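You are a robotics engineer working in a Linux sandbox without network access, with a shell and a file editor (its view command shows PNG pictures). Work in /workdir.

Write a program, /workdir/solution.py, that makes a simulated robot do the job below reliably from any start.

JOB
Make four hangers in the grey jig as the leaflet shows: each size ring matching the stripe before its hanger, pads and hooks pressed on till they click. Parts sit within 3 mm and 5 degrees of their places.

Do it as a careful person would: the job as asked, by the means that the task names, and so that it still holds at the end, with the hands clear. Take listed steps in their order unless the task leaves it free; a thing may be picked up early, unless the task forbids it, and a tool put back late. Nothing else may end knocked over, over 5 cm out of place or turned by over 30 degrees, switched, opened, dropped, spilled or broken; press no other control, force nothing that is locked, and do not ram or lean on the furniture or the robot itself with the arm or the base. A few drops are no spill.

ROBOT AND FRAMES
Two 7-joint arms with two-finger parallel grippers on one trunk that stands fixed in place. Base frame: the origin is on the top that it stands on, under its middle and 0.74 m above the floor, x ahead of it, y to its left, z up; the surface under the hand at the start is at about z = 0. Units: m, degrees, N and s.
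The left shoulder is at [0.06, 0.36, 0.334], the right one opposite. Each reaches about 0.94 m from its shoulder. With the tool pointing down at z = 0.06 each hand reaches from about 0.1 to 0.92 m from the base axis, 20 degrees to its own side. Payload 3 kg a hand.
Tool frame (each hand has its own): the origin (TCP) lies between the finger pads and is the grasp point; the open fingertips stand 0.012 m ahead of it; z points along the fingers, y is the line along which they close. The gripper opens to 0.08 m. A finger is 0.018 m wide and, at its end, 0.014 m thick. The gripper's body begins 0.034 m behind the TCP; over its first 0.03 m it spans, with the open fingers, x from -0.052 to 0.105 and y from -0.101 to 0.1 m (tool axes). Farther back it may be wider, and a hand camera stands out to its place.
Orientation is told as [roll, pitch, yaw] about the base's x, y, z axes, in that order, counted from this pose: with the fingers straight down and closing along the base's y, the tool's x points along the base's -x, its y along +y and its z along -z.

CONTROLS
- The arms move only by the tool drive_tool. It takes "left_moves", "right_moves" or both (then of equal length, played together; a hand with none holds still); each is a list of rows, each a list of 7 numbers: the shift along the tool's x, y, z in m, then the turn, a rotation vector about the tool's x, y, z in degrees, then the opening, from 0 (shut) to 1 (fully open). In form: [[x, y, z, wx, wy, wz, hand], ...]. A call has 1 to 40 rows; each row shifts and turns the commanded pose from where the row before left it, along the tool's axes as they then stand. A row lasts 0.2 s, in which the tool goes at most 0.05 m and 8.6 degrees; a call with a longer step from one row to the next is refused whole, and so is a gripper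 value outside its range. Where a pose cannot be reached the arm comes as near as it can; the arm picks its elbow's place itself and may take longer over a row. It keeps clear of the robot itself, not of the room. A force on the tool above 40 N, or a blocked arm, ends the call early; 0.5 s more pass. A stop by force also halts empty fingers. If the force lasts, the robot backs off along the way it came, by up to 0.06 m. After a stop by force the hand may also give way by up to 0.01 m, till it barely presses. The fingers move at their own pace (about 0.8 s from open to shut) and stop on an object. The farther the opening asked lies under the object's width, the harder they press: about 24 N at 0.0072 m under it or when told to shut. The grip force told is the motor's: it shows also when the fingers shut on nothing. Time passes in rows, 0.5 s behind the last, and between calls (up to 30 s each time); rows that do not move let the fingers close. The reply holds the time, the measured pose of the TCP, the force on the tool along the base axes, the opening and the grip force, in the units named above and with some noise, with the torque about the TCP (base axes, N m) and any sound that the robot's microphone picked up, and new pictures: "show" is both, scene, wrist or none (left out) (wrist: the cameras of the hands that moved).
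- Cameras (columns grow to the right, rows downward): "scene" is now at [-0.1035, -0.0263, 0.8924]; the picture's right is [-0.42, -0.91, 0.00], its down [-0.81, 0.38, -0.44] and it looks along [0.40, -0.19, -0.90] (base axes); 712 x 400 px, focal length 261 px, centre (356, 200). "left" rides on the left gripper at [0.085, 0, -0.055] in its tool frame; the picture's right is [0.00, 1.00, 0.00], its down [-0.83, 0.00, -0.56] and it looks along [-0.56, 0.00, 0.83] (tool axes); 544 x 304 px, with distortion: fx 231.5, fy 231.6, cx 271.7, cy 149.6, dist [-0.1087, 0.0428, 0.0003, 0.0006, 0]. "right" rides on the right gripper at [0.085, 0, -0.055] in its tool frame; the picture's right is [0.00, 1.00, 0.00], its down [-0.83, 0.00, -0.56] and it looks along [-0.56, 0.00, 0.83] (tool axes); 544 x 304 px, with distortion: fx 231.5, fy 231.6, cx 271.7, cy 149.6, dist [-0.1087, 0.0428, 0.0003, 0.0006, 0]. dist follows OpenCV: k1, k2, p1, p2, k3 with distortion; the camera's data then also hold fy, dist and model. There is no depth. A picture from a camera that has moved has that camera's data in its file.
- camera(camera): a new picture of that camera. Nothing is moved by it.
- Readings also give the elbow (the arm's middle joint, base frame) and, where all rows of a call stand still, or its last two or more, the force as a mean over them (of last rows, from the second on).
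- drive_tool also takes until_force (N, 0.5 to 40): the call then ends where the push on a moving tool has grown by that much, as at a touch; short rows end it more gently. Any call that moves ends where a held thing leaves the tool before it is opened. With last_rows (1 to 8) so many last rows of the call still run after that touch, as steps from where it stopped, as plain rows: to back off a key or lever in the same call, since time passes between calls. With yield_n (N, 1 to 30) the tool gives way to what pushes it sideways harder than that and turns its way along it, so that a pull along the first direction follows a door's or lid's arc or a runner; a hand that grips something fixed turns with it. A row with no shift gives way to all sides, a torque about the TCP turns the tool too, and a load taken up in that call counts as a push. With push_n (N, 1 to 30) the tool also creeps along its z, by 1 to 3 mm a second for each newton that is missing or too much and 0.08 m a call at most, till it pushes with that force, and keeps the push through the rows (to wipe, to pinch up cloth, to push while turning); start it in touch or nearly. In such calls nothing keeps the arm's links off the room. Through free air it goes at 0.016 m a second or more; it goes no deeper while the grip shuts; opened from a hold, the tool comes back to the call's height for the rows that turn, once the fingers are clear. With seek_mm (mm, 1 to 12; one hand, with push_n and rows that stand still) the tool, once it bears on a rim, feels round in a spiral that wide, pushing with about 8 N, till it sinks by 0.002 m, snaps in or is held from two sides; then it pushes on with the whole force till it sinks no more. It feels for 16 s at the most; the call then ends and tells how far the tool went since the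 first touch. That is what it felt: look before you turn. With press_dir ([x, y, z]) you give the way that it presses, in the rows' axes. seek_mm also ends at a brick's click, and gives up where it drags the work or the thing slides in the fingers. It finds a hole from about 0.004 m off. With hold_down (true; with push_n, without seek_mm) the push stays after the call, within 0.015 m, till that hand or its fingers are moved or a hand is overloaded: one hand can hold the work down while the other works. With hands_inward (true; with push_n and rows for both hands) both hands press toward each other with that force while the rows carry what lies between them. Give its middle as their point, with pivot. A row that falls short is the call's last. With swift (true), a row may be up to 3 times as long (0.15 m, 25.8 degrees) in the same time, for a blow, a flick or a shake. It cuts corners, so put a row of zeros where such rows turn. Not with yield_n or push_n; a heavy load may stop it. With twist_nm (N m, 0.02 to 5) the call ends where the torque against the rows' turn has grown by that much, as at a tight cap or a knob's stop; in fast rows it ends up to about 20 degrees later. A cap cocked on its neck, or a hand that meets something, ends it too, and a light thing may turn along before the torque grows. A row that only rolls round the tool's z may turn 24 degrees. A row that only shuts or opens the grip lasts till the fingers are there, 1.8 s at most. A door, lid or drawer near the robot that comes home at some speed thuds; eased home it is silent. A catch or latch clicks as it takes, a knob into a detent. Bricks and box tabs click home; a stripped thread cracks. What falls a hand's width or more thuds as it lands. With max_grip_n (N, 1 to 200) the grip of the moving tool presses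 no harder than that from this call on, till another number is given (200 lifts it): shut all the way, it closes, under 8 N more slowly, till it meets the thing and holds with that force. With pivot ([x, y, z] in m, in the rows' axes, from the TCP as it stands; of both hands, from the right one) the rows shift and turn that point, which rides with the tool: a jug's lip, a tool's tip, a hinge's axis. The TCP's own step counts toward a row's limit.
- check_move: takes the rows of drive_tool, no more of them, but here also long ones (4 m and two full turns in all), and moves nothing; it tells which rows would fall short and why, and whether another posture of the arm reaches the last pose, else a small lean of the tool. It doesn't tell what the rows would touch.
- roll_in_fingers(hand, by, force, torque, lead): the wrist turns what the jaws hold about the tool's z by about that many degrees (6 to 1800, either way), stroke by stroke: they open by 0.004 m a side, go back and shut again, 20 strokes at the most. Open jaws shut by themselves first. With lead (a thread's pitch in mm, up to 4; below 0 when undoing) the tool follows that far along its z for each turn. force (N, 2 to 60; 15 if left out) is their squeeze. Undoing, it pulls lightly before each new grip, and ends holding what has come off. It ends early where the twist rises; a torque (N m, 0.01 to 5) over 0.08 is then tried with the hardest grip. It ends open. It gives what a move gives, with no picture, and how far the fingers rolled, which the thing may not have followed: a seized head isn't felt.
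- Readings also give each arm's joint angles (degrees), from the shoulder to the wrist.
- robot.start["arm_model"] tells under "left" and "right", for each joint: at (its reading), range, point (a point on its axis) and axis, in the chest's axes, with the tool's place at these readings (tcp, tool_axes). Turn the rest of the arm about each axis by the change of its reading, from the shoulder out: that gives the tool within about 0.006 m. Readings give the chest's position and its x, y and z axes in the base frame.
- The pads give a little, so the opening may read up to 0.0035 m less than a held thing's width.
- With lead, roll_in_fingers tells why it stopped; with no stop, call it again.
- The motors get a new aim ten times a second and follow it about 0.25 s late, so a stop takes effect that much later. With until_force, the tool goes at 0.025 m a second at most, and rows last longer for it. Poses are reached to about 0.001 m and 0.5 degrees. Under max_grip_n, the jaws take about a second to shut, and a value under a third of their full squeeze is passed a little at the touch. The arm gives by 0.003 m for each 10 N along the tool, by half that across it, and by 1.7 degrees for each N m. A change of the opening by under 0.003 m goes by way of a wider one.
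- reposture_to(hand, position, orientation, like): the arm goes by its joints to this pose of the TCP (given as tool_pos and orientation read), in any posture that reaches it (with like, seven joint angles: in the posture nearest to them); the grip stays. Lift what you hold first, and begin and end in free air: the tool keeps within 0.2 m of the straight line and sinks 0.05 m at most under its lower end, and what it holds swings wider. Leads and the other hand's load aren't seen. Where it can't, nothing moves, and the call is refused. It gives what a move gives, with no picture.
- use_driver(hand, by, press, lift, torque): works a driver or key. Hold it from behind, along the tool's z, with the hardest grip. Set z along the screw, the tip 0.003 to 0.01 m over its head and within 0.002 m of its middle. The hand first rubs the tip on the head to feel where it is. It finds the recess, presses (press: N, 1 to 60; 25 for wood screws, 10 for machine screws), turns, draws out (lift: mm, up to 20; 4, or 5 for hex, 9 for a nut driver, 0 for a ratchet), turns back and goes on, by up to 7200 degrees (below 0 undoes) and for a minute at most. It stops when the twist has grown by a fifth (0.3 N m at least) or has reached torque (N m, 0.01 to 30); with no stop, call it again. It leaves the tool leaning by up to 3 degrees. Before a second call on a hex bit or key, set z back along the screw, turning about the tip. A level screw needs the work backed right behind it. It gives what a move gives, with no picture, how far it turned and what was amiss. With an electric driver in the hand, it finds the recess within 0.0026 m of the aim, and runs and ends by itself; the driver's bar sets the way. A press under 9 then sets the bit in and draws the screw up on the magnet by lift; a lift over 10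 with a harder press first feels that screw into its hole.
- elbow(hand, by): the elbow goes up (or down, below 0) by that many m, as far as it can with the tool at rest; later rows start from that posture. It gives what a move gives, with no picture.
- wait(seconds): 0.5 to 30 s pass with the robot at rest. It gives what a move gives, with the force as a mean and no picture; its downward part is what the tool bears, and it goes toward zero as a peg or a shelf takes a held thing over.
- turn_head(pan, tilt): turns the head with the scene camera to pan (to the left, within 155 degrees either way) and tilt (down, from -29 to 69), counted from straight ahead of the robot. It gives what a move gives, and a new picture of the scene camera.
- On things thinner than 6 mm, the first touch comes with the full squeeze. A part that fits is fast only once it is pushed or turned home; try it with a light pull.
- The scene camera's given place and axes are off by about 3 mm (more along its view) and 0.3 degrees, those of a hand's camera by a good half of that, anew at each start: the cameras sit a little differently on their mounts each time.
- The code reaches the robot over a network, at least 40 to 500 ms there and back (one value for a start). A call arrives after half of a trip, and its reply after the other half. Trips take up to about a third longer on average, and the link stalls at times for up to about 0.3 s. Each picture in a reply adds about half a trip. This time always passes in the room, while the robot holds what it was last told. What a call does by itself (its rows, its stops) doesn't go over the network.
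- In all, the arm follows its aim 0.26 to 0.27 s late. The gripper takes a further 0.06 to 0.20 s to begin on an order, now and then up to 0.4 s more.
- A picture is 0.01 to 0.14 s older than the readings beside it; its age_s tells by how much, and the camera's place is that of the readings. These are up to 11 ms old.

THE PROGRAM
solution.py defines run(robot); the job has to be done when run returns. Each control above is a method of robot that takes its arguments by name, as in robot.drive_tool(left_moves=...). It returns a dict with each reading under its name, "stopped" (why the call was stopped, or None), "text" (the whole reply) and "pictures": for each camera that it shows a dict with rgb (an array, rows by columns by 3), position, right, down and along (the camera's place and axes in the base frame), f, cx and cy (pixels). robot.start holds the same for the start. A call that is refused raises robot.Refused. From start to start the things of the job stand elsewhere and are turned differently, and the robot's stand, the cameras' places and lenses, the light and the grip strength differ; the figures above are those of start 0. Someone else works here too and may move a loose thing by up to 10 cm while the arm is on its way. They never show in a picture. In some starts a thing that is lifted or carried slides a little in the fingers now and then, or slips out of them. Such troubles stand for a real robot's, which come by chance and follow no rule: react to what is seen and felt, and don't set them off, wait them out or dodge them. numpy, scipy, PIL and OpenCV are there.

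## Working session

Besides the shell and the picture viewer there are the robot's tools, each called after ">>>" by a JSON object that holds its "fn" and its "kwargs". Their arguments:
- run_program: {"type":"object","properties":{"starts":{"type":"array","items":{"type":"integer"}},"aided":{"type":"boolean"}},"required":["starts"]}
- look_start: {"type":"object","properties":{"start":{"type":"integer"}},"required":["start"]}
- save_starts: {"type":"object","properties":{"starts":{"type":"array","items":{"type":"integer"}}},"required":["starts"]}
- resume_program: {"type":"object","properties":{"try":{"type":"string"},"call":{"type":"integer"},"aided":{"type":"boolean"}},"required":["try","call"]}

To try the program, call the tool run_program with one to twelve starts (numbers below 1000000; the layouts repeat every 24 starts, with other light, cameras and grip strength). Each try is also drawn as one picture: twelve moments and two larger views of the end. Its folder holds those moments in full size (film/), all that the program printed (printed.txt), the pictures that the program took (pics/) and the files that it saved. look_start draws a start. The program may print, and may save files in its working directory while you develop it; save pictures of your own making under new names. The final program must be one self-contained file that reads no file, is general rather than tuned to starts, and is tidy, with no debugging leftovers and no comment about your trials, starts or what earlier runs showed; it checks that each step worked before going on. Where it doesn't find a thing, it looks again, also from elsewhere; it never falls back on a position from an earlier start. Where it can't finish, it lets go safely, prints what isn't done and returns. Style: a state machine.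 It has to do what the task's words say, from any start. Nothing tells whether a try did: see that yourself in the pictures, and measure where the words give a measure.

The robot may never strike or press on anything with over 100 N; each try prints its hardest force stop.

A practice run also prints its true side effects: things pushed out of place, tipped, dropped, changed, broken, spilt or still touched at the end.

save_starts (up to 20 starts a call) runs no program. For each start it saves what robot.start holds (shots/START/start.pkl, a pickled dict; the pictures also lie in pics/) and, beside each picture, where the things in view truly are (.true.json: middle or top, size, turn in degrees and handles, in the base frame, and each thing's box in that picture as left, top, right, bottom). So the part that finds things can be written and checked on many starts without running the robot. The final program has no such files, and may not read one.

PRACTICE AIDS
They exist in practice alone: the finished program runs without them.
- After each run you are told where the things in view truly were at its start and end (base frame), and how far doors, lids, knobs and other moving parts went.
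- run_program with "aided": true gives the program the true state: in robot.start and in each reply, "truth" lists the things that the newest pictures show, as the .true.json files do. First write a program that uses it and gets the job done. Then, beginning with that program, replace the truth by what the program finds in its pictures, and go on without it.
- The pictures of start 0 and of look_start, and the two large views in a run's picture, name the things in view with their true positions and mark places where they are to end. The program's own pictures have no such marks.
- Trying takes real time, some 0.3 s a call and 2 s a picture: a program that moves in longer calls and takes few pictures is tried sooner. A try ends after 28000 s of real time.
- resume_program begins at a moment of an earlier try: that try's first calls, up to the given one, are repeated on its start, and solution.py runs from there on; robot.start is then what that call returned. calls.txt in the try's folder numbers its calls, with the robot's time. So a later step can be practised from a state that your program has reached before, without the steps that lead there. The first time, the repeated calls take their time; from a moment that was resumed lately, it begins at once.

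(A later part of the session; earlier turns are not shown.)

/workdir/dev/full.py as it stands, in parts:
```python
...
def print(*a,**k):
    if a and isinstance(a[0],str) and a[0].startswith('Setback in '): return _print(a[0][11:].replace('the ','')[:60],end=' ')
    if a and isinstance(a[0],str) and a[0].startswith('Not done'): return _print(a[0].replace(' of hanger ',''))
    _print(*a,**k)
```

```bash
cd /workdir && cat src/i_parts.py
```

```text
# --------------------------------------------------------------------------------------------- finding the parts

PERHAPS, SURE = 0.28, 0.45
RING_TINTS = {"yellow": (55, 0.35, 9), "red": (0, 0.35, 12), "green": (122, 0.2, 30), "blue": (-140, 0.3, 25)}

# The point by which a small part shows on a map of the table, and its turns about x and y when it rests level or leans.
ANCHORS = {"pad": (0, 0, 0.009), "ring": (0, 0, 0.006), "hook": (0, 0, 0.011)}
REST_TILTS = {"body": (0, 90, -90), "pad": (0, 0, 0, 90, -90, 180), "ring": (0, 180), "hook": (0, 96, -96)}
RESTS = {kind: [(tilt, 0) for tilt in tilts] for kind, tilts in REST_TILTS.items()}
LEANS = {"pad": [(0, 0), (0, 20), (22, 0), (45, 0), (0, 90)],
         "ring": [(20, 0), (35, 0), (60, 0), (90, 0)],
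         "hook": [(side * tilt, twist) for side in (-1, 1) for tilt in (118, 103, 87, 75, 62, 48, 33, 15)
                  for twist in (0, 0, -20, 20, -42, 42, -65, 65)]}


@lru_cache(maxsize=24)
def looks(view, kind, colour=""):
    """Two images for a kind of part: how much (0 to 1) each pixel has its tint, and a cue that falls at its outline."""
    chroma = view.chroma
    strength, light = norm(chroma), np.log(view.smooth + 8) @ np.full(3, 1 / 3, np.float32)
    if kind == "ring":
        tint = tinted(chroma, *RING_TINTS[colour])
        along, across = np.moveaxis(chroma @ np.float32(turn(Z, RING_TINTS[colour][0])[:2, :2]), -1, 0)
        cue = 0.3 * tint + 0.5 * np.maximum(along - abs(across), -0.4) - 0.3 * light
    elif kind == "body":
        tint = ramp(strength, 0.45, 0.25) * ramp(light - np.percentile(light, 80), -1.4, -0.7)
        cue = light - np.maximum(strength, 0.05)
    else:
        shade = cv2.morphologyEx(light, cv2.MORPH_BLACKHAT, np.ones((45, 45), np.uint8))
        bluish = tinted(chroma, -140, 0.06, 35) * ramp(strength, 0.3, 0.22) * (kind == "pad")
        tint = np.maximum(bluish, ramp(shade, 0.3, 0.9) * ramp(strength, 0.45, 0.25) * (0.6 if kind == "pad" else 1))
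        cue = 0.4 * bluish - 0.8 * np.maximum(chroma @ np.float32((0.77, 0.64)), 0) - light
    return [np.where(view.free, image, np.nan).astype(np.float32) for image in (tint, cue)]


@lru_cache(maxsize=None)
def outlines(kind, count=40):
    """For directions all round a part, evenly spaced points of its outline with their outward normals."""
    shape = SHAPES[kind]
    heights, angles = np.linspace(-0.995, 0.995, 200), np.arange(200) * np.pi * (3 - np.sqrt(5))
    radii = np.sqrt(1 - heights ** 2)
    directions = np.column_stack([radii * np.cos(angles), radii * np.sin(angles), heights])
    tables = []
    for direction in directions:
        rim = (shape.face_a @ direction > 0) != (shape.face_b @ direction > 0)
        across = np.cross(shape.tangent[rim], direction)
        normals = unit(across) * np.sign((across * (shape.face_a + shape.face_b)[rim]).sum(1))[:, None]
        outside = np.isinf(shape.entry(10 * direction, shape.edge[rim] + 0.5 * MM * normals)[0])
        run = np.cumsum(norm(across) * shape.length[rim] * outside)
        chosen = np.searchsorted(run, (np.arange(count) + 0.5) / count * run[-1])
        tables.append((shape.edge[rim][chosen], normals[chosen]))
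    return directions, np.array(tables, np.float32)


def in_batches(rate):
    """Lets a function that rates many frames work on a thousand at a time, which takes little memory."""
    def rate_all(frames, *others):
        return np.concatenate([rate(frames[first:first + 1000], *others) for first in range(0, len(frames), 1000)])
    return rate_all


@in_batches
def outline_scores(frames, kind, colour, views, gap):
    """For many poses near one place, how clearly the cue falls across the part's outline in the views."""
    directions, tables = outlines(kind)
    middle = (frames[:, :3, :3] @ SHAPES[kind].middle + frames[:, :3, 3]).mean(0)
    scores = []
    for view in views:
        table = tables[(unit(view.eye - middle) @ frames[:, :3, :3] @ directions.T).argmax(1)]
        reach = np.float32(max(gap, 1.2 * norm(view.eye - middle) / view.focus[0]))
        points = np.concatenate([table[:, 0] - reach * table[:, 1], table[:, 0] + reach * table[:, 1]], axis=1)
        seen = (inverse(view.frame) @ frames).astype(np.float32)
        pixels = view.pixels(*np.moveaxis(seen[:, :3, :3] @ points.transpose(0, 2, 1) + seen[:, :3, 3:], 1, 0))
        inner, outer = np.split(sample(looks(view, kind, colour)[1], pixels), 2, axis=1)
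        falls = np.nan_to_num((inner - outer) / (abs(inner - outer) + 0.12))
        scores.append(np.maximum(falls, -0.3 * falls if kind == "pad" else -1).mean(1))
    return np.mean(scores, 0)


def scatter(frames, pivot, shift, turn_deg, random):
    """Shifts and turns frames at random about a point of their own."""
    moved = frames.copy()
    turns = Rotation.from_rotvec(random.normal(size=(len(frames), 3)) * np.radians(turn_deg)).as_matrix()
    moved[:, :3, :3] = turns @ frames[:, :3, :3]
    moved[:, :3, 3] += (frames - moved)[:, :3, :3] @ pivot + random.normal(size=(len(frames), 3)) * shift
    return moved


def likely_poses(kind, colour, place, views, floors, level):
    """A random search, from coarse to fine, for the poses near a place whose outline fits the pictures best."""
    random, shape = np.random.default_rng(0), SHAPES[kind]
    count = {"pad": 700, "ring": 300, "hook": 2500 if level else 12000}[kind]
    angles = np.column_stack([random.choice((RESTS if level else LEANS)[kind], count), random.uniform(0, 360, count)])
    frames = np.tile(np.eye(4), (count, 1, 1))
    frames[:, :3, :3] = Rotation.from_euler("xyz", angles, degrees=True).as_matrix()
    frames[:, :3, 3] = place - frames[:, :3, :3] @ ANCHORS[kind]
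    frames[:, 2, 3] = random.choice(floors, count) - (frames[:, 2, :3] @ shape.corners.T).min(1)
    shifts, turns = (X + Y, Z) if level else (X + Y + Z,) * 2
    frames = scatter(frames, shape.middle, 0.004 * shifts * (1, 1, 0.4), 0, random)
    scores = outline_scores(frames, kind, colour, views, 0.0028)
    for keep, size in ((24, 2.5), (16, 2), (14, 1.5), (12, 1.1), (10, 0.8), (8, 0.5)):
        parents = frames[np.argsort(-scores)[:keep]]
        brood = scatter(np.repeat(parents, 25, 0), shape.middle, 0.7 * size * MM * shifts,
                        np.degrees(size * MM / min(shape.radius, 0.05)) * turns, random)
        brood[::25] = parents
        scores = outline_scores(brood, kind, colour, views, size * MM).reshape(keep, 25)
        frames, scores = brood.reshape(keep, 25, 4, 4)[np.arange(keep), scores.argmax(1)], scores.max(1)
        if scores.max() < 0.22:
            return []
    return list(frames[np.argsort(-scores)[:2 if level else 6]])


@lru_cache(maxsize=4)
def edge_nearness(view, reach):
    """How near (within a reach in px) each pixel is to an edge, more than is usual round it; for 8 directions."""
    logs = np.log(cv2.GaussianBlur(np.float32(view.rgb), (0, 0), 1) + 30)
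    dx, dy = cv2.Sobel(logs, -1, 1, 0), cv2.Sobel(logs, -1, 0, 1)
    plain = cv2.Canny(np.int16(1000 * dx), np.int16(1000 * dy), 100, 250, L2gradient=True) * view.free == 0
    doubled = np.arctan2(2 * (dx * dy).sum(2), (dx * dx - dy * dy).sum(2))
    distances = (cv2.distanceTransform(np.uint8(plain | (np.cos(doubled - k * np.pi / 4) < 0.85)), cv2.DIST_L2, 3)
                 for k in range(8))
    maps = (np.exp(-(distance / reach) ** 2) for distance in distances)
    return np.vstack([np.int16(1000 * (near - 0.7 * cv2.blur(near, (61, 61))) * view.free) for near in maps])


@in_batches
def body_scores(frames, views, reach, count):
    """For many poses of a body, how well its outline runs along edges with something pale on their inner side."""
    directions, tables = outlines("body", count)
    scores = 0
    for view in views:
        seen, height = (inverse(view.frame) @ frames).astype(np.float32), len(view.rgb)
        table = tables[(np.einsum("ni,nij->nj", seen[:, :3, 3], seen[:, :3, :3]) @ np.float32(directions.T)).argmin(1)]
        points = np.concatenate([table[:, 0], table[:, 0] - 0.006 * table[:, 1]], axis=1)
        pixels = view.pixels(*np.moveaxis(seen[:, :3, :3] @ points.transpose(0, 2, 1) + seen[:, :3, 3:], 1, 0))
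        rim, inner = np.split(pixels, 2, axis=1)
        direction = np.round(np.arctan2(*(rim - inner).T[::-1]).T * 8 / np.pi) % 8
        rim[..., 1] = np.clip(rim[..., 1], 0, height - 1) + direction * height
        pale = np.nan_to_num(sample(looks(view, "body")[0], inner))
        scores += (sample(edge_nearness(view, reach), rim) * (0.2 + 0.8 * pale)).mean(1)
    return scores / len(views) / 1000


def likely_bodies(place, reach, views, known):
    """A random search, from coarse to fine, for the poses of a body that may have fallen anywhere round a place."""
    random, shape = np.random.default_rng(0), SHAPES["body"]
    frames = []
    for _ in range(20):
        angles = random.uniform((-125, 0, 0), (125, 0, 180), (10000, 3)) + random.normal(size=(10000, 3)) * 5 * Y
        batch = np.tile(np.eye(4), (10000, 1, 1))
        batch[:, :3, :3] = Rotation.from_euler("xyz", angles, degrees=True).as_matrix()
        batch[:, :3, 3] = place + random.uniform(-reach, reach, (10000, 3)) - batch[:, :3, :3] @ shape.middle
        batch[:, 2, 3] = random.uniform(0, 0.02, 10000) - (batch[:, 2, :3] @ shape.corners.T).min(1)
        frames.extend(batch[np.argsort(-body_scores(batch, views, 9, 24))[:100]])
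    frames = np.array(frames)
    scores = body_scores(frames, views, 9, 48)
    for keep, size in ((1200, 8), (600, 6), (300, 5), (150, 4), (80, 3), (60, 3), (40, 2), (30, 2)):
        marks = (frames[:, :3, :3] @ (PART_BALLS["body"][:, :3] - 0.005 * Z).T + frames[:, :3, 3:]).transpose(0, 2, 1)
        order = np.argsort(0.3 * sum((body.distance(marks) < 0.002).mean(1) for body in known) - scores)
        cells = np.hstack([marks[:, -1], marks[:, 0] + marks[:, -2], abs(marks[:, 0] - marks[:, -2])])[order] // 0.02
        parents = frames[order[np.sort(np.unique(cells, axis=0, return_index=True)[1])][:keep]]
        changes = scatter(np.tile(np.eye(4), (30 * len(parents), 1, 1)), 0.03 * Z, size * MM / 2,
                          size * np.array([0.86, 0.34, 0.34]), random)
        changes[::30] = np.eye(4)
        brood = np.repeat(parents, 30, 0) @ changes
        scores = body_scores(brood, views, size, 48).reshape(-1, 30)
        frames, scores = brood[30 * np.arange(len(parents)) + scores.argmax(1)], scores.max(1)
    return list(frames[np.argsort(-scores)[:10]])


def certainty(part, views, screens):
    """How well (0 to 1) the pictures show such a part at its pose: its tint, and its edges in all directions."""
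    found, weakest, tinged, total = 0.0, 0.0, 0.0, 20.0
    for view in views:
        edges = visible_edges(view, part, screens)
        if len(edges.points):
            tint, cue = looks(view, part.kind, part.colour)
            offsets, clear = find_edges(view, edges, 2)
            inner, outer = (edges.pixels + side * edges.normals for side in (-1.5, 1.5))
            mask = view.outline([part])
            on_outline = sample(mask, outer + edges.normals / 2) == 0
            falls = ramp(np.nan_to_num(sample(cue, inner) - sample(cue, outer)), -0.04, 0.1)
            lengths = edges.lengths * np.where(on_outline, 1, 0.7)
            borne_out = lengths * clear * np.exp(-(offsets / 1.6) ** 2) * np.where(on_outline, 0.5 + 0.5 * falls, 1)
            across = (edges.normals @ lathe([(1 / MM, 0)], 16)[:8, :2].T) ** 4
            found += borne_out.sum()
            weakest += lengths.sum() * (borne_out @ across / (lengths @ across + 1)).min()
            tinged += lengths.sum() * np.nan_to_num(tint[mask > 0]).mean()
            total += lengths.sum()
    return float(np.sqrt(found * weakest) / total * ramp(tinged / total, -0.05, 0.12))


def ribbing(pad, views):
    """How strongly the pictures show ribs on the face that is taken for a pad's top; None if none sees that face."""
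    face = to_world(pad.frame, box(np.arange(-18, 18, 0.5), range(-6, 7), (17.5,)))
    strengths = []
    for view in views:
        if angle_between(view.eye - pad.middle, pad.frame[:3, 2]) < 72 and view.shows(face).all():
            ribs = np.log(sample(np.float32(view.rgb), view.project(face)).reshape(6, 2 * RIB_PITCH, -1).mean(2) + 8)
            waves = np.fft.rfft(ribs - np.linspace(0, 1, 2 * RIB_PITCH) * np.gradient(ribs.mean(1))[:, None])[:, 1:3]
            strengths.append(norm(np.median(np.hstack([waves.real, waves.imag]), 0)) / (2 * RIB_PITCH))
    return max(strengths, default=None)


def best_views(place, views, screens, count=4):
    """The nearest views, from different sides, that show a place."""
    marks = place + 0.01 * np.vstack([X, -X, Y, -Y, Z, 0 * Z])
    merits = {view: view.shows(marks, screens).mean() ** 2 / norm(view.eye - place) for view in views}
    chosen = []
    while len(chosen) < count and merits and max(merits.values()) > 0.8:
        best = max(merits, key=merits.get)
        chosen.append(best)
        merits = {view: merit * (0.6 + 0.4 * ramp(angle_between(view.eye - place, best.eye - place), 0, 30))
                  for view, merit in merits.items() if view is not best}
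    return chosen


def right_way_up(pad, views, screens):
    """A pad's outline is much the same on each of its four long faces; its channel and its ribs tell them apart."""
    def merit(guess):
        ribs = ribbing(guess, views)
        return (certainty(guess, views, screens) + 0.04 * (guess.tilt < 45)
                + (0 if ribs is None else np.interp(ribs, (0.003, 0.014, 0.03), (-0.04, 0.1, 0.2))))

    middle = pose(pad.shape.middle)
    return max((replace(pad, frame=pad.frame @ middle @ pose(axes=turn(X, roll)) @ inverse(middle))
                for roll in (0, 90, 180, 270)), key=merit)


def settled(part, world):
    """The part as it comes to rest when it is let go just above a level place."""
    up = max((part.frame[:3, :3] @ turn(X, tilt)[2] for tilt in REST_TILTS[part.kind]), key=lambda up: up[2])
    tipping = pose(part.middle, turn(unit(np.cross(up, Z)), angle_between(up, Z))) @ pose(-part.middle)
    part = replace(part, frame=tipping @ part.frame)
    return replace(part, frame=shifted(part.frame, (world.floor(part.middle[None])[0] - part.bottom) * Z))


def judge(part, views, world, level):
    """Fits a guess to the pictures and rates it. It has to rest on something, and likelier does so level."""
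    screens = world.screens(part.middle)
    fit(part, views, screens, reaches=(3, 2, 1.5, 1), **(ON_THE_LEVEL if level else {}))
    if not level:
        rest = settled(part, world)
        points, moved = (to_world(thing.frame, part.shape.points) for thing in (rest, part))
        feet = points[points[:, 2] < rest.bottom + 2 * MM]
        if (norm(points - moved).max() < 0.0045 and norm(spin_of(inverse(rest.frame) @ part.frame)) < 0.14
                and np.mean(abs(world.floor(feet) - rest.bottom) < MM) > 0.9):
            return judge(rest, views, world, level=True)
    roughly_known = (world.room + world.mounts) * (part.kind == "body")
    gap = min(max(part.gap(thing), 0 if thing in roughly_known else -1) for thing in world.near(part.middle, 0.2))
    part.certainty = certainty(part, views, screens) * float(ramp(abs(gap), 0.012, 0.002)) * (1 if level else 0.92)
    if not level:
        part.frame = shifted(part.frame, np.clip(-min(map(part.gap, world.supports)), 0, 0.003) * Z)
    return part


def seen_in_hand(part, tool, view, slides, swings):
    """A held part as the hand's camera shows it. It may have slid down and swung by about one of the given amounts."""
    down = unit(tool[:3, 1] * tool[2, 1] - Z)
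    about = pose(tool[:3, 3], np.column_stack([np.cross(tool[:3, 1], down), tool[:3, 1], down]))
    merits = {}
    for slide, swing in itertools.product(slides, swings):
        guess = replace(part, frame=about @ pose(slide * Z, turn(Y, swing)) @ inverse(about) @ part.frame)
        fit(guess, [view], reaches=(5, 3, 2, 1.5, 1), shift_mm=(0.5, 0.2, 0.5), turn_deg=(3, 2, 0.5), about=about)
        merits[guess] = edge_support(guess, [view], creases=True) - 0.04 * bool(slide) - 0.002 * abs(swing)
    return max(merits, key=merits.get)


def presence(part, views, world):
    """How well (0 to 1) the pictures show a part just where it is meant to be."""
    seen, screens = replace(part), world.screens(part.middle, part)
    fit(seen, views, screens, reaches=(2, 1.5, 1), shift_mm=0.5, turn_deg=0.5)
    return edge_support(seen, views, screens, creases=True) * (norm(seen.middle - part.middle) < 0.003)


def identify(kind, colour, place, views, world):
    """The parts of a kind that fit the pictures best near a place."""
    views = best_views(place, views, world.screens(place))
    floors = world.floor(place + 0.012 * np.array([X, Y, -X, -Y]))
    parts = []
    for level in (True, False):
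        if len(views) > 1 and not any(part.certainty > 0.72 for part in parts):
            parts += [judge(Thing(kind, SHAPES[kind], frame, colour=colour), views, world, level)
                      for frame in likely_poses(kind, colour, place, views[:3], floors, level)]
    return parts


def stray_bodies(views, world, low, high):
    """The bodies that fit the pictures best in a part of the table, apart from those that are known."""
    known = [part for part in world.parts if part.kind == "body"]
    middles = [np.linspace(a, b, 2 * int((b - a) / 0.245) + 3)[1::2] for a, b in zip(low, high)]
    parts = []
    for place in to_world(world.jig.frame, [(x, y, 0.03) for x, y in itertools.product(*middles)]):
        sights = best_views(place, views, [])
        if len(sights) > 1:
            parts += [judge(Thing("body", SHAPES["body"], frame), sights, world, level=False)
                      for frame in likely_bodies(place, 0.13, sights, known)]
    return [part for part in parts if part.certainty > 0.35]


def spots(kinds, views, world, low, high):
    """Places in a part of the table where two views agree that something has a part's tint, the clearest first."""
    grids = np.array([to_world(world.jig.frame, ground_grid(low, high, z)) for z in (0.008, 0.014, 0.02, 0.027)])
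    tallies = np.zeros((len(grids), len(kinds), 4) + grids.shape[1:3], np.float32)
    for view, (grid, tally) in itertools.product(views, zip(grids, tallies)):
        pixels = view.project(grid)
        behind = view.eye + (grid - view.eye) * view.eye[2] / (view.eye[2] - grid[0, 0, 2])
        pixels[world.overhang(behind, far_side=False) > -0.004] = -1
        for kind, (most, second, total, count) in zip(kinds, tally):
            tint = sample(looks(view, *kind)[0] + 1, pixels) - 1
            count += tint >= 0
            tint = np.fmax(tint, 0)
            total += tint
            second[:], most[:] = np.clip(tint, second, most), np.maximum(most, tint)
    found = []
    for kind, (_, second, total, count) in zip(kinds, np.moveaxis(tallies, 0, 2)):
        levels = [cv2.GaussianBlur(agreed, (0, 0), 1.6) - cv2.GaussianBlur(agreed, (0, 0), 6)
                  for agreed in np.sqrt(second * total / np.maximum(count, 1))]
        vote, level = np.max(levels, 0), np.argmax(levels, 0)
        peaks = np.nonzero((vote == cv2.dilate(vote, np.ones((7, 7), np.uint8))) & (vote > 0.16))
        found += [(vote[i, j], kind, grids[level[i, j], i, j]) for i, j in zip(*peaks)]
    return [(kind, place) for _, kind, place in sorted(found, key=lambda spot: -spot[0])
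            if min(mount.distance(place) for mount in world.mounts) > -0.005]


def admit(guesses, views, world, enough=PERHAPS):
    """Adds the surest guesses to the world, as far as the kit has such parts."""
    for guess in sorted(guesses, key=lambda part: -part.certainty):
        least = SURE if guess.kind != "body" and world.jig.distance(guess.middle) < 0.012 else enough
        if (guess.certainty > least and world.missing(guess.name) and world.overhang(guess.middle) < 0
                and not any(guess.overlaps(part) for part in world.parts)):
            if guess.kind == "pad":
                screens = world.screens(guess.middle)
                guess = right_way_up(guess, best_views(guess.middle, views, screens, 6), screens)
            world.parts.append(guess)


def update_parts(world, views, around=None, reach=0.12):
    """Replaces what is known of the loose parts, on the whole table or round a place, by what the views show."""
    low, high = TABLE_SPAN
    expected = [part for part in world.parts if not part.fitted]
    if around is None:
        expected += [Thing("body", SHAPES["body"], board.frame @ slot)
                     for board in world.boards if board.kind == "rack" for slot in RACK_SLOTS]
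    else:
        middle = to_local(world.jig.frame, around)[:2]
        low, high = np.maximum(low, middle - reach), np.minimum(high, middle + reach)
        expected = [part for part in expected if norm(part.middle - around) < reach]
    sights = {part: best_views(part.top, views, world.screens(part.middle, part)) for part in expected}
    in_sight = [part for part in expected if len(sights[part]) > 1]
    guesses = []
    for part in in_sight:
        others = world.without(*(known for known in world.parts if known.overlaps(part)))
        guesses += [judge(replace(part), sights[part], others, level) for level in {part.tilt < 0.1, False}]
        if part.kind == "hook" and part.certainty < 0.55:
            swung = (part.frame @ pose(0.05 * Z, turn(Y, swing)) @ pose(-0.05 * Z) for swing in (-20, -10, 10, 20))
            guesses += [judge(replace(part, frame=frame), sights[part], others, False) for frame in swung]
    world.parts = [part for part in world.parts if part not in in_sight]
    bodies = [guess for guess in guesses if guess.kind == "body"]
    admit(bodies, views, world, 0.22 if around is None else 0.42)
    if world.missing(("body", "")):
        admit(bodies + stray_bodies(views, world, low, high), views, world, 0.22)
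    missing = [name for name in KIT if name[0] in ANCHORS and world.missing(name)]
    for name, place in spots(missing, views, world, low, high):
        if not any(part.distance(place) < 0.002 for part in world.parts + [g for g in guesses if g.certainty > 0.62]):
            guesses += identify(*name, place, views, world)
    admit(guesses, views, world)
```

```bash
cd /workdir && cat src/b_geom.py; cat build.sh mk.sh; cat dev/ed.py; ls runs/039_start242; ls runs/039_start242/pics | wc -l; grep -v "camera$\|reposture_to$\|drive_tool$\|check_move$" runs/039_start242/calls.txt | head -30
```

```text
# ---------------------------------------------------------------------------------------------------- geometry

MM = 0.001
X, Y, Z = np.eye(3)
DOWN = np.diag([-1.0, 1.0, -1.0])


def pose(place=(0, 0, 0), axes=np.eye(3)):
    matrix = np.eye(4)
    matrix[:3, :3] = axes
    matrix[:3, 3] = place
    return matrix


def inverse(frame):
    return pose(-frame[:3, :3].T @ frame[:3, 3], frame[:3, :3].T)


def shifted(frame, by):
    return pose(frame[:3, 3] + by, frame[:3, :3])


def to_world(frame, points):
    return np.asarray(points) @ frame[:3, :3].T + frame[:3, 3]


def to_local(frame, points):
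    return (np.asarray(points) - frame[:3, 3]) @ frame[:3, :3]


def norm(vectors):
    return np.sqrt(np.square(vectors).sum(-1))


def unit(vectors):
    return vectors / (norm(vectors)[..., None] + 1e-12)


def spin(vector):
    """The rotation matrix of a rotation vector in radians."""
    return cv2.Rodrigues(np.asarray(vector, float))[0]


def turn(axis, degrees):
    return spin(axis * np.radians(degrees))


def spin_of(axes):
    return Rotation.from_matrix(axes[:3, :3]).as_rotvec()


def blend(a, b, share):
    """The frame that lies such a share of the way from one frame to another."""
    return pose(a[:3, 3] + share * (b - a)[:3, 3], a[:3, :3] @ spin(share * cv2.Rodrigues(a[:3, :3].T @ b[:3, :3])[0]))


def angle_between(a, b):
    return float(np.degrees(np.arccos(np.clip(unit(a) @ unit(b), -1, 1))))


def heading(vector):
    return np.degrees(np.arctan2(vector[1], vector[0]))


def tool_axes(yaw, pitch=0.0, roll=0.0):
    """A tool that points down, pitched about its closing line; a positive pitch raises its camera."""
    return turn(Z, yaw) @ turn(X, roll) @ turn(Y, pitch) @ DOWN


def box(xs, ys, zs):
    return np.array(list(itertools.product(xs, ys, zs))) * MM


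def slab(outline, half_width):
    """An outline in x and z, drawn out along y."""
    return np.array([(x, y, z) for x, z in outline for y in (-half_width, half_width)]) * MM


def lathe(profile, sides=20):
    angles = np.linspace(0, 2 * np.pi, sides, endpoint=False)
    return np.array([(r * np.cos(a), r * np.sin(a), z) for r, z in profile for a in angles]) * MM


def wire(path, radius, sides=8):
    """The mitred pieces of a round wire along a path in x and z."""
    points = np.array([(x, 0, z) for x, z in path], float)
    along = unit(np.diff(points, axis=0))
    across = np.cross(Y, unit(np.vstack([along[:1], along[:-1] + along[1:], along[-1:]])))
    circle = lathe([(radius, 0)], sides)
    joints = [point * MM + circle[:, :2] @ (side, Y) for point, side in zip(points, across)]
    return [np.vstack(ends) for ends in zip(joints, joints[1:])]


class Shape:
    """A union of convex pieces, with points along their edges for fitting and for clearance checks."""

    def __init__(self, pieces, spacing):
        self.pieces = pieces
        hulls = [ConvexHull(piece) for piece in pieces]
        planes = [np.unique(hull.equations.round(7), axis=0) for hull in hulls]
        self.planes = np.vstack(planes)
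        self.first_plane = np.cumsum([0] + [len(p) for p in planes[:-1]])
        samples = np.array([sample for hull in hulls for sample in self._edge_samples(hull, spacing * MM)])
        self.edge, stretch, self.face_a, self.face_b = self._without_seams(samples).transpose(1, 0, 2)
        self.tangent, self.length = unit(stretch), norm(stretch)
        self.corners = np.vstack(pieces)
        points = np.vstack([self.corners, samples[:, 0]])
        points = points[self.distance(points) > -0.5 * MM]
        self.points = points[np.unique(np.round(points / (0.5 * spacing * MM)), axis=0, return_index=True)[1]]
        self.middle = (self.corners.min(0) + self.corners.max(0)) / 2
        self.half = self.corners.max(0) - self.middle
        self.radius = norm(self.corners - self.middle).max()

    @staticmethod
    def _edge_samples(hull, spacing):
        normals = hull.equations[:, :3]
        for i, neighbours in enumerate(hull.neighbors):
            for corner, j in enumerate(neighbours):
                if j > i and normals[i] @ normals[j] < 0.9999:
                    start, end = hull.points[np.delete(hull.simplices[i], corner)]
                    count = max(1, round(norm(end - start) / spacing))
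                    for part in (np.arange(count) + 0.5) / count:
                        yield start + part * (end - start), (end - start) / count, normals[i], normals[j]

    def _without_seams(self, samples):
        """Keeps edges between two open faces. Where two pieces meet at an angle, their open faces make one edge."""
        place, _, face_a, face_b = samples.transpose(1, 0, 2)
        beside = (place - 0.5 * MM * unit(np.cross(np.cross(face, other), face)) + 0.1 * MM * face
                  for face, other in ((face_a, face_b), (face_b, face_a)))
        open_a, open_b = (self.distance(points) > 0 for points in beside)
        halves = samples[open_a != open_b]
        halves[:, 2] = np.where(open_a[:, None], face_a, face_b)[open_a != open_b]
        i, j = np.nonzero(np.triu(norm(halves[:, None, 0] - halves[:, 0]) < 1e-6, 1))
        joined = np.concatenate([halves[i, :3], halves[j, 2:3]], axis=1)
        return np.vstack([samples[open_a & open_b], joined[norm(joined[:, 2] - joined[:, 3]) > 0.01]])

    def distance(self, points):
        """A lower bound of the distance of points in the shape's own frame; negative inside."""
        heights = points @ self.planes[:, :3].T + self.planes[:, 3]
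        return np.maximum.reduceat(heights, self.first_plane, axis=-1).min(-1)

    def entry(self, eye, points):
        """How far along each line from the eye (0) to a point (1) it enters the shape, and by which plane."""
        height = self.planes[:, :3] @ eye + self.planes[:, 3]
        slope = (points - eye) @ self.planes[:, :3].T + 1e-12
        crossing = -height / slope
        entering = np.where(slope < 0, crossing, -np.inf)
        enter = np.maximum.reduceat(entering, self.first_plane, axis=1)
        leave = np.minimum.reduceat(np.where(slope > 0, crossing, np.inf), self.first_plane, axis=1)
        first = np.where((enter < leave) & (leave > 0), enter, np.inf).min(1)
        return first, (entering == first[:, None]).argmax(1)


@dataclass(eq=False)
class Thing:
    """A shape at a pose. The margin is the room that the robot leaves round it."""
    kind: str
    shape: Shape
    frame: np.ndarray
    margin: float = 0.002
    colour: str = ""
    certainty: float = 0.0
    fitted: bool = False

    @property
    def name(self):
        return self.kind, self.colour

    @property
    def middle(self):
        return to_world(self.frame, self.shape.middle)

    @property
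    def top(self):
        return np.r_[self.middle[:2], to_world(self.frame, self.shape.corners)[:, 2].max()]

    @property
    def bottom(self):
        return to_world(self.frame, self.shape.corners)[:, 2].min()

    @property
    def tilt(self):
        return angle_between(self.frame[:3, 2], Z)

    def distance(self, points):
        return self.shape.distance(to_local(self.frame, points))

    def hides(self, eye, points):
        return self.shape.entry(to_local(self.frame, eye), to_local(self.frame, points))[0] < 1

    def gap(self, other):
        """The room between two things; exact only where it is small."""
        least = max(0.02, other.margin + 0.01)
        apart = max(other.distance(self.middle) - self.shape.radius, self.distance(other.middle) - other.shape.radius)
        if apart > least:
            return apart
        for a, b in ((self, other), (other, self)):
            points = to_world(inverse(b.frame) @ a.frame, a.shape.points)
            near = points[norm(points - b.shape.middle) < b.shape.radius + max(least, 0)]
            if len(near):
                least = min(least, b.shape.distance(near).min())
        return least

    def overlaps(self, other):
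        """Whether the two share so much room that they cannot both be there."""
        return (norm(self.middle - other.middle) < self.shape.radius + other.shape.radius
                and max(np.mean(b.distance(to_world(a.frame, a.shape.points[::3])) < MM)
                        for a, b in ((self, other), (other, self))) > 0.2)


#!/bin/bash
# build.sh -> dev/core.py (library)
cd /workdir; cat src/[a-z]_*.py > dev/core.py
#!/bin/bash
cd /workdir; ./build.sh; cat dev/core.py dev/rec.py dev/main.py > solution.py; cp solution.py dev/full.py; python -c "import solution"
def sub(p,a,b):
    import glob
    p=glob.glob('/workdir/src/'+p+'*')[0] if len(p)==1 else '/workdir/'+p
    s=open(p).read(); assert s.count(a)==1,(p,s.count(a),a); open(p,'w').write(s.replace(a,b))
def block(p,a,b,new):
    """replaces from a up to (not including) b"""
    import glob
    p=glob.glob('/workdir/src/'+p+'*')[0] if len(p)==1 else '/workdir/'+p
    s=open(p).read(); i=s.index(a); k=s.index(b,i) if b else len(s); old=s[i:k]; open(p,'w').write(s[:i]+new+s[k:]); return old
calls.txt
film
film.png
pics
printed.txt
solution.py
348
517 1013.5 s wait
649 1236.8 s wait
```

```bash
cd /workdir && sed -n 628,668p runs/039_start242/calls.txt; ls runs/039_start242/pics | grep png | sed -n 120,150p | tr '\n' ' '; echo; cat runs/039_start242/pics/$(ls runs/039_start242/pics | grep json | sed -n 130p); cat mont.py; head -649 runs/039_start242/calls.txt | grep -c "camera$"
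```

```text
628 1201.5 s drive_tool
629 1206.2 s drive_tool
630 1207.2 s drive_tool
631 1208.7 s drive_tool
632 1208.8 s camera
633 1211.0 s reposture_to
634 1212.7 s reposture_to
635 1212.8 s camera
636 1215.3 s reposture_to
637 1215.4 s camera
638 1218.9 s reposture_to
639 1219.1 s camera
640 1222.8 s reposture_to
641 1223.7 s drive_tool
642 1223.8 s check_move
643 1227.3 s drive_tool
644 1227.5 s camera
645 1230.2 s drive_tool
646 1231.5 s drive_tool
647 1232.8 s drive_tool
648 1234.0 s drive_tool
649 1236.8 s wait
650 1238.4 s drive_tool
651 1242.0 s reposture_to
652 1242.1 s check_move
653 1245.2 s drive_tool
654 1247.1 s drive_tool
655 1250.4 s drive_tool
656 1251.5 s drive_tool
657 1253.2 s drive_tool
658 1254.8 s reposture_to
659 1254.9 s camera
660 1258.7 s reposture_to
661 1258.9 s camera
662 1264.0 s reposture_to
663 1264.8 s drive_tool
664 1265.0 s check_move
665 1268.1 s drive_tool
666 1268.2 s camera
667 1271.0 s drive_tool
668 1272.2 s drive_tool
694_right.png 698_left.png 700_left.png 706_left.png 721_left.png 725_left.png 727_left.png 729_left.png 734_left.png 750_left.png 752_left.png 757_left.png 771_left.png 775_right.png 777_right.png 779_right.png 785_right.png 804_left.png 806_left.png 812_left.png 819_left.png 822_left.png 832_right.png 834_right.png 840_right.png 846_right.png 849_right.png 855_right.png 857_right.png 862_right.png 869_right.png 
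{"position": [0.4065, 0.1513, 0.172], "right": [-0.0004, -1.0, 0.0017], "down": [-0.8271, 0.0012, 0.5621], "along": [-0.5621, -0.0011, -0.8271], "f": 231.5, "cx": 271.7, "cy": 149.6, "fy": 231.6, "dist": [-0.1087, 0.0428, 0.0003, 0.0006, 0], "model": "radial", "age_s": 0.086}import sys,pickle,cv2,numpy as np
# mont.py out scale cols [-r] files...
out,sc,cols=sys.argv[1],float(sys.argv[2]),int(sys.argv[3]); fs=sys.argv[4:]
rot=fs[0]=='-r'
if rot: fs=fs[1:]
ims=[]
for f in fs:
    im=pickle.load(open(f,'rb'))['rgb'][:,:,::-1] if f.endswith('pkl') else cv2.imread(f)
    if rot: im=im[::-1,::-1]
    im=cv2.resize(im,None,fx=sc,fy=sc,interpolation=cv2.INTER_CUBIC if sc>1 else cv2.INTER_AREA)
    if ims and im.shape!=ims[0].shape: im=cv2.resize(im,ims[0].shape[1::-1])
    cv2.putText(im,f.split('/')[-1][:-4],(3,14),0,.5,(0,255,255),1); ims.append(im)
while len(ims)%cols: ims.append(ims[0]*0)
cv2.imwrite(out,np.vstack([np.hstack(ims[i:i+cols]) for i in range(0,len(ims),cols)]))
125
```

```bash
cd /workdir && cat src/n_plan.py
```

```text
# ------------------------------------------------------------------------------------------------ grasp planning

PITCHES = (0, -12, 12, -24, 24, -31, -33, -35, 35, 44, 52, 57, 60)
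STEEPEST = 56
CARRY_HEIGHT, LEAD_IN = 0.085, 0.035
EASY_APPROACH, DEAREST = 1.7, 40
TIP_ROOM = 0.0022

# So near to an arm's column a hand can hardly get at a part, and so far from it with ease.
CORNERED, ROOMY = 0.137, 0.18

# A body that slides such a part out starts this far behind it, and its tip reaches past the part's middle by so much.
RUN_UP, BODY_TIP = 0.005, np.array([0.13, 0, 0.004])
FULL_REACHES, SHORT_REACHES = (0.022, 0.014, 0.01, 0.007), (0.005, 0.004, 0.003, 0.002)

# The turns (degrees) that a part may have in its seat, each with its cost.
TURNS_IN_SEAT = {"body": {0: 0, 180: 3}, "pad": {0: 0, 180: 0},
                 "ring": dict.fromkeys(range(0, 360, 30), 0), "hook": {0: 0}}


@dataclass(eq=False)
class Seat:
    """The place of one part, in the jig or on a body there."""
    label: str
    name: tuple
    frame: np.ndarray
    part: Thing = None


@dataclass(eq=False)
class Stroke:
    """A push on a small part with the side of a body's end: the body's frames at the finish, the start and above it."""
    cost: float
    part: Thing
    frames: list


@dataclass
class Grasp:
    """The frames of tool and part, the point gripped and the part's width there. A rough grasp may turn the part."""
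    cost: float
    tool: np.ndarray
    frame: np.ndarray
    point: np.ndarray
    width: float
    rough: bool

    @property
    def hold(self):
        return inverse(self.tool) @ self.frame

    @property
    def slant(self):
        return angle_between(-self.tool[:3, 2], self.frame[:3, 2])


@dataclass
class Approach:
    """Tool frames from a contact out to free air, the opening of the empty hand, and the posture at the outer end."""
    cost: float
    frames: list
    opening: float
    posture: np.ndarray
    seat: Seat = None
    stroke: Stroke = None


def grips(part):
    """Where a part can be gripped, in its own frame: cost, point, closing line, width, and whether only roughly."""
    level_lines = [turn(Z, heading(part.frame[:, 0]) + angle)[:, 0] @ part.frame[:3, :3] for angle in range(0, 180, 10)]
    diameters = list(unit(np.cross(Z, level_lines))) if abs(part.tilt - 90) > 30 else []
    if abs(part.tilt - 90) < 85:
        diameters += [turn(Z, angle) @ unit(np.cross(Z, part.frame[2, :3])) for angle in (0, -10, 10)]
    found = {"body": [(0, 55, Y, 12), (3, 76, X, 8)],
             "pad": [(0, 11, Y, 20.6), (1, 11, X, 40), (2, 9, Z, 18)],
             "ring": [(0, 6, line, 22) for line in diameters] + [(2, 6, Z, 12)],
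             "hook": [(0, 61, Y, 5.4), (1, 67, Y, 5.4)] + [(2, 12, line, 15.6) for line in diameters]}[part.kind]
    for cost, height, line, width in found:
        yield cost, height * MM * Z, line, width * MM, False
    if part.kind == "body":
        for side in (-1, 1):
            yield 4, np.array([side * 0.05, 0, 0.0336]), Y, 0.012, False
            yield 5, np.array([side * 0.05, 0, 0.0336]), turn(Y, side * 26.4) @ Z, 0.0283, False
    else:
        for point, reach in [(part.shape.middle + 0.003 * part.frame[2, :3], 0.05)] + (
                [((0.063 if part.tilt < 60 else 0.05) * Z, 0.026)] * (part.kind == "hook")):
            between = part.shape.points[norm(part.shape.points - point) < reach]
            for line in level_lines:
                width = 2 * abs((between - point) @ line).max()
                yield 3 + width / 0.01, point, line, width, True


def grasps(part):
    """Ways to take a part, the best first. The fingertips stay above its foot, both as it lies and when set upright."""
    found = []
    corners = to_world(part.frame, part.shape.corners)
    sides_up = [part.frame] + [part.frame @ pose(2 * part.shape.middle, turn(X, 180))] * (part.kind == "ring")
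    for (cost, point, line, width, rough), side in itertools.product(grips(part), (1, -1)):
        point, line = to_world(part.frame, point), side * part.frame[:3, :3] @ line
        if abs(line[2]) > 0.7:
            continue
        ahead = unit(np.cross(line, -Z))
        straight = np.column_stack([ahead, line, np.cross(ahead, line)])
        inward = -part.frame[:3, 2] @ straight
        for pitch in PITCHES + (np.degrees(np.arctan(inward[0] / (inward[2] + 1e-9))),) * (2 < part.tilt < 178):
            axes = straight @ turn(Y, pitch)
            frame = min(sides_up, key=lambda option: option[:3, 2] @ axes[:, 2])
            lean, slant = angle_between(-axes[:, 2], Z), angle_between(-axes[:, 2], frame[:3, 2])
            place = point.copy()
            for up in [Z] + [frame[:3, 2]] * (slant < STEEPEST and not rough):
                tips = place @ up + (FINGERTIP @ axes.T @ up).min()
                place += up * max(0, (corners @ up).min() + TIP_ROOM - tips)
            if lean < STEEPEST + 5 * rough:
                wobbly = width < 0.006 and slant < 10
                awkward = (lean / 40) ** 2 + (min(slant, STEEPEST) / 35) ** 2 + max(slant - STEEPEST, 0) / 100
                price = cost + wobbly + awkward
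                found.append(Grasp(price, pose(place, axes), frame, point, width, rough))
    return sorted(found, key=lambda grasp: grasp.cost)


def eased(grasp, part, things):
    """The grasp, shifted as little as gives the hand room, with the part's width still between the pads; or None."""
    ahead = unit(grasp.tool[:3, 0] * (1, 1, 0))
    shifts = np.array([aside * ahead + lift * Z for aside in range(-20, 21, 2) for lift in (0, 2, 4.5, 7, 8.5)]) * MM
    across, _, deep = to_local(grasp.tool, grasp.point - shifts).T
    costs = norm(shifts) / 0.005 + 400 * (np.maximum(deep - 0.009, 0) + np.maximum(abs(across) - 0.006, 0))
    usable = (abs(across) < 0.0085) & (deep < 0.0115)
    if grasp.rough:
        across, sideways, deep = to_local(grasp.tool, to_world(part.frame, part.shape.points) - shifts[:, None]).T
        between = sideways * ((abs(across) < 0.0075) & (abs(deep - 0.002) < 0.0085))
        usable = np.minimum(between.max(0), -between.min(0)) > grasp.width * (0.4 if part.kind == "ring" else 0.42)
    points = to_world(grasp.tool, hand_at(grasp.tool, grasp.width + 0.005).shape.corners)
    for thing in things:
        if usable.any():
            usable[usable] = thing.distance(points + shifts[usable, None]).min(1) > thing.margin
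    while usable.any():
        index = np.where(usable, costs, np.inf).argmin()
        hand = hand_at(shifted(grasp.tool, shifts[index]), grasp.width + 0.005)
        lack = next((lack for lack in (thing.margin - hand.gap(thing) for thing in things) if lack > 0), None)
        if lack is None:
            return replace(grasp, cost=grasp.cost + costs[index], tool=hand.frame)
        usable &= norm(shifts - shifts[index]) > 2 * lack
    return None


def stops_along(mover, frames, step=0.012):
    """A thing that rides on the tool, at small steps along the tool's way, each with the length gone so far."""
    stops, gone = [], 0
    for a, b in zip(frames, frames[1:]):
        length = norm((b - a)[:3, 3]) + 0.1 * norm(spin_of(inverse(a) @ b))
        stops += [(gone + share * length, replace(mover, frame=blend(a, b, share) @ inverse(frames[0]) @ mover.frame))
                  for share in np.linspace(0, 1, int(length / step) + 2)]
        gone += length
    return stops


def passes(mover, frames, things, touching=False):
    """Whether a thing that rides on the tool keeps clear of others. One that starts in touch must come no nearer."""
    stops = stops_along(mover, frames)
    for thing in things:
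        least, safe_till = None, -1
        for gone, moved in stops:
            if gone > safe_till:
                gap = moved.gap(thing)
                if least is None:
                    least = min(gap - 1.5 * MM, thing.margin) if touching else thing.margin
                if gap < least:
                    return False
                safe_till = gone + 0.7 * (gap - least)
    return True


def hover_above(arm, world, part, there, hold, frame, way, height):
    """The lowest tool frame above another from which the hand can travel, with the part or leaving it there."""
    balls = arm.ball_table(part, hold)[HAND_BALLS]
    lowest = max(height - replace(part, frame=frame @ hold).bottom, 0.005)
    for rise in (0, 0.015, 0.035, 0.06, 0.09, 0.12):
        hover = shifted(frame, (lowest + rise) * way / way[2])
        centres = to_world(hover, balls[:, 1:4])
        beside_part = (there.distance(centres) - balls[:, 4])[:len(BALLS[HAND_BALLS])]
        if min(world.gaps(np.column_stack([centres, balls[:, 4]]), part), beside_part.min()) > TRAVEL_GAP + 0.004:
            return hover
    return None


def ways_out(tool):
    """Ways to leave a contact: a tool frame just off it, a direction from there, and the height to take the part to.

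    A leaning tool may be set more upright on the way and stay low, which eases a wrist that is bent far back.
    """
    up, back = unit(Z - tool[:3, 1] * tool[2, 1]), -tool[:3, 2]
    yield shifted(tool, LEAD_IN * up), Z, CARRY_HEIGHT
    if angle_between(up, back) > 5:
        for then in (Z, back + Z, back):
            yield shifted(tool, LEAD_IN * back), then, CARRY_HEIGHT
        for height in (CARRY_HEIGHT, 0):
            yield pose(tool[:3, 3] + LEAD_IN * back, turn(unit(np.cross(back, up)), 12) @ tool[:3, :3]), back, height


def approach(arm, world, part, grasp, tool, near, seat=None):
    """A way between free air and a tool frame, both for the empty hand and for the hand with the part; or None."""
    there = replace(part, frame=tool @ grasp.hold, margin=MM)
    things = world.near(tool[:3, 3], 0.2, part) + world.guards
    bounds = things + world.keep_outs + [there]
    if not (len(arm.kinematics.postures(tool)) and passes(hand_at(tool, grasp.width + 0.005), [tool, tool], bounds)):
        return None
    for first, *onward in [(shifted(tool, LEAD_IN * seat.frame[:3, 2]), Z, CARRY_HEIGHT)] if seat else ways_out(tool):
        frames = [tool, first, hover_above(arm, world, part, there, grasp.hold, first, *onward)]
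        apart = [thing for thing in things if not (seat and thing.gap(there) < MM)]
        if frames[2] is None or not passes(there, frames, apart, touching=True):
            continue
        effort, posture = arm.within(world).way_out(frames, near, part, grasp.hold)
        for cost, play in ((0, 0.008), (0.7, 0.0045), (1, 0.019), (2, 0.0025)) if posture is not None else ():
            opening = grasp.width + 2 * play
            if opening < FULL_OPENING and passes(hand_at(tool, opening), frames, bounds):
                return Approach(cost + effort / 3, frames, opening, posture, seat)
    return None


def stroke_approach(arm, world, body, grasp, stroke, near):
    """A way from the end of a stroke back to its start and out to free air; or None."""
    frames = [frame @ inverse(grasp.hold) for frame in stroke.frames]
    things = world.near(stroke.part.middle, 0.45, body, stroke.part)
    hand = hand_at(frames[0], grasp.width)
    if not (passes(hand, frames, world.keep_outs) and len(arm.kinematics.postures(frames[0]))):
        return None
    outward = unit(world.off_columns(stroke.part.middle))
    frames.append(hover_above(arm, world, body, stroke.part, grasp.hold, frames[-1], Z + outward, CARRY_HEIGHT))
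    if not (frames[-1] is not None and passes(hand, frames, things + world.keep_outs)
            and passes(replace(body, frame=stroke.frames[-1]), frames[-2:], things)):
        return None
    effort, posture = arm.within(world).way_out(frames, near, body, grasp.hold)
    return None if posture is None else Approach(effort / 3, frames, grasp.width, posture, stroke=stroke)


def slides_out(world, part):
    """The cost, direction and length of each slide that takes a part away from an arm's column, clear of all else."""
    things = world.near(part.middle, 0.2, part, world.table)
    first_gaps = np.array([part.gap(thing) for thing in things])
    for way in (turn(Z, yaw)[:, 0] for yaw in range(0, 360, 10)):
        stops = []
        for length in np.arange(0.005, 0.15, 0.005):
            moved = replace(part, frame=shifted(part.frame, length * way))
            gaps, away = np.array([moved.gap(thing) for thing in things]), norm(world.off_columns(moved.middle))
            if ((gaps < np.minimum(first_gaps - MM + 0.2 * length, 0.005)).any() or world.overhang(moved.middle) > -0.06
                    or away < norm(world.off_columns(part.middle)) - 2 * MM):
                break
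            if away > CORNERED + 0.004:
                stops.append((max(ROOMY - away, 0) / 0.01 + max(0.02 - gaps.min(), 0) / 0.008 + length / 0.04, length))
        if stops:
            yield min(stops)[0], way, min(stops)[1]


def strokes(world, body, part, reaches):
    """The strokes that slide a part out and for which a body has room. Its tip reaches past the part's middle."""
    things = world.guards + world.near(part.middle, 0.3, body, part)
    for (cost, way, length), end, tilt in itertools.product(slides_out(world, part), (1, -1), (2, 9, 16)):
        ahead = end * np.cross(way, Z)
        axes = np.column_stack([ahead, end * way, Z]) @ turn(Y, tilt)
        corners = body.shape.corners @ axes.T
        behind = (to_world(part.frame, part.shape.corners) @ way).min() - (corners @ way).max() - RUN_UP
        for past in reaches:
            start = pose(behind * way + ((part.middle - axes @ BODY_TIP) @ ahead + past) * ahead
                         + (0.003 - corners[:, 2].min()) * Z, axes)
            above = shifted(start, (part.top[2] + 0.012) * Z - 0.01 * ahead)
            frames = [shifted(start, (length + RUN_UP) * way), start, above]
            if passes(replace(body, frame=frames[0]), frames, things):
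                for yaw in (0, 180):
                    turned = [frame @ pose(axes=turn(Z, yaw)) for frame in frames]
                    yield Stroke(cost + tilt / 12 + 0.03 / past, part, turned)
                break


def stroke_goals(body, grasp, pushes):
    """Tool frames, with their cost and stroke, for a body that is held by its flat sides, far from its pushing end."""
    tools = [(stroke.cost, stroke.frames[1] @ inverse(grasp.hold), stroke) for stroke in pushes]
    return [(cost, tool, stroke) for cost, tool, stroke in tools
            if abs(grasp.tool[:3, 1] @ body.frame[:3, 1]) > 0.99 and norm(tool[:3, 3] - stroke.part.middle) > 0.145]


def seat_goals(part, grasp, seats):
    """Tool frames, with their cost and seat, that put a held part into one of the seats."""
    possible = not grasp.rough and grasp.slant < (100 if part.kind == "body" else STEEPEST)
    return [(cost + 0.1 * rank, seat.frame @ pose(axes=turn(Z, yaw)) @ inverse(grasp.hold), seat)
            for rank, seat in enumerate(seats) for yaw, cost in TURNS_IN_SEAT[part.kind].items() if possible]


def spot_goals(part, grasp, spots):
    """Tool frames, with their cost, that set a held part down on one of the spots, as near to upright as may be."""
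    found = []
    steady = not grasp.rough or part.tilt < 10
    upright = [grasp.hold[:3, :3].T] if grasp.slant < STEEPEST else []
    for stance in upright + [tool_axes(0, pitch) for pitch in (0, -33, -36, 25, 50)]:
        held = replace(part, frame=pose(axes=stance) @ grasp.hold)
        height = -min(held.bottom, hand_at(pose(axes=stance), grasp.width + 0.016, False).bottom - 1.2 * MM)
        fall = height + held.bottom
        if part.kind in ("pad", "ring"):
            cost = held.tilt / 20 + 3 * (held.tilt > 30)
        elif steady and held.tilt < 10 and fall < MM:
            cost = held.tilt / 4
        else:
            cost = 9 + (1 - abs(held.frame[2, 1])) * (200 if part.kind == "body" else 20)
        tools = about_z(np.radians(range(0, 360, 45))) @ pose(height * Z - held.middle * (X + Y), stance)
        found += [(cost + fall / 0.004 + 1.5 * rank / len(spots), tool, None)
                  for rank, spot in enumerate(spots) for tool in pose(spot) @ tools]
    return found


def plan_picking(arm, world, part, grasp):
    """The eased grasp and its approach, or None."""
    grasp = eased(grasp, part, world.near(grasp.point, 0.2, part) + world.keep_outs)
    picking = grasp and approach(arm, world, part, grasp, grasp.tool, arm.joints)
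    return picking and (grasp, picking)


def can_take(arms, world, part):
    """Whether a hand can take a part with a firm grasp."""
    return any(plan_picking(arm, world, part, grasp) for grasp in grasps(part) if not grasp.rough for arm in arms)


def can_take_again(arm, world, part):
    """Whether a part that is set down so can then be taken in a way that suits its seat."""
    part = settled(part, world)
    suited = [grasp for grasp in grasps(part) if grasp.slant < 46 and not grasp.rough][:2]
    return any(plan_picking(hand, world, part, grasp) for grasp in suited for hand in (arm, arm.other))


def plan_placing(arm, world, part, grasp, goals, near, limit=DEAREST):
    """The cheapest approach that brings a held part to one of the goals; or None."""
    here = arm.kinematics.tool(near)
    options = [(cost + norm(spin_of(inverse(here) @ tool)) / 5, tool, target) for cost, tool, target in goals]
    best = None
    roomy = ((cost, tool, target) for cost, tool, target in sorted(options, key=lambda option: option[0])
             if target or world.without(part).has_room_for(replace(part, frame=tool @ grasp.hold)))
    for cost, tool, target in itertools.islice(roomy, 32):
        if cost + EASY_APPROACH > limit:
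            break
        placing = (stroke_approach(arm, world, part, grasp, target, near) if isinstance(target, Stroke)
                   else approach(arm, world, part, grasp, tool, near, target))
        if placing and cost + placing.cost < limit:
            if not target and not can_take_again(arm, world.without(part), replace(part, frame=tool @ grasp.hold)):
                cost += 8
            if cost + placing.cost < limit:
                best = replace(placing, cost=cost + placing.cost)
                limit = best.cost
    return best


def plan_transfer(arms, world, part, goals_for):
    """The arm, the grasp and the two approaches that bring a part to one of its goals most easily; or None."""
    best, limit, patience = None, DEAREST, 12
    options = [(grasp.cost + min((goal[0] for goal in goals_for(grasp)), default=np.inf), grasp)
               for grasp in grasps(part)]
    for least, planned in sorted(options, key=lambda option: option[0]):
        for rank, arm in enumerate(arms):
            promising = patience > 0 and least + rank + 2 * EASY_APPROACH < limit
            taken = promising and plan_picking(arm, world, part, planned)
            if taken:
                grasp, picking = taken
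                spent = grasp.cost + rank + picking.cost
                placing = plan_placing(arm, world, part, grasp, goals_for(grasp), picking.posture, limit - spent)
                patience -= 1 if best else 0.3
                if placing:
                    best, limit = (arm, grasp, picking, placing), spent + placing.cost
    return best


def in_the_way(arms, world, part, goals_for, movable, ends=2):
    """The first of some movable parts that hinders a transfer, at both of its ends or only at its start; or None.

    The room that the transfer takes up there is reserved, so that nothing else is set down in it.
    """
    _, grasp, *ways = plan_transfer(arms, world.without(*movable), part, goals_for) or (None, None)
    for margin, way in itertools.product((0.002, 0.02, 0.05), ways[:ends]):
        hand, held = hand_at(way.frames[0], way.opening), replace(part, frame=way.frames[0] @ grasp.hold)
        riders = [(hand, way.frames), (held, way.frames)]
        riders += [(way.stroke.part, way.frames[1::-1])] if way.stroke else []
        for other in sorted(movable, key=lambda other: norm(other.middle - way.frames[0][:3, 3])):
            widened = [replace(other, margin=margin)]
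            if not all(passes(rider, frames, widened, touching=rider is not hand) for rider, frames in riders):
                world.reserved = [moved for rider, frames in riders for _, moved in stops_along(rider, frames, 0.04)]
                return other
    return None
```

```bash
cd /workdir && python - <<'E'
import glob,re
calls=[l.split() for l in open('runs/039_start242/calls.txt')]
cams=[int(c[0]) for c in calls if c[-1]=='camera']
pics=sorted(glob.glob('runs/039_start242/pics/*.png'),key=lambda p:int(p.split('/')[-1].split('_')[0]))
print(len(cams),len(pics))
off=len(pics)-len(cams)
for c,p in zip(cams,pics[off:]):
    if 630<c<670: print(c,p)
E
```

```text
171 174
632 runs/039_start242/pics/721_left.png
635 runs/039_start242/pics/725_left.png
637 runs/039_start242/pics/727_left.png
639 runs/039_start242/pics/729_left.png
644 runs/039_start242/pics/734_left.png
659 runs/039_start242/pics/750_left.png
661 runs/039_start242/pics/752_left.png
666 runs/039_start242/pics/757_left.png
```

```bash
cd /workdir && P=runs/039_start242/pics; python mont.py v/a.png 1.3 2 $P/725_left.png $P/727_left.png $P/729_left.png $P/734_left.png $P/750_left.png $P/757_left.png
```

```text
(no output)
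```

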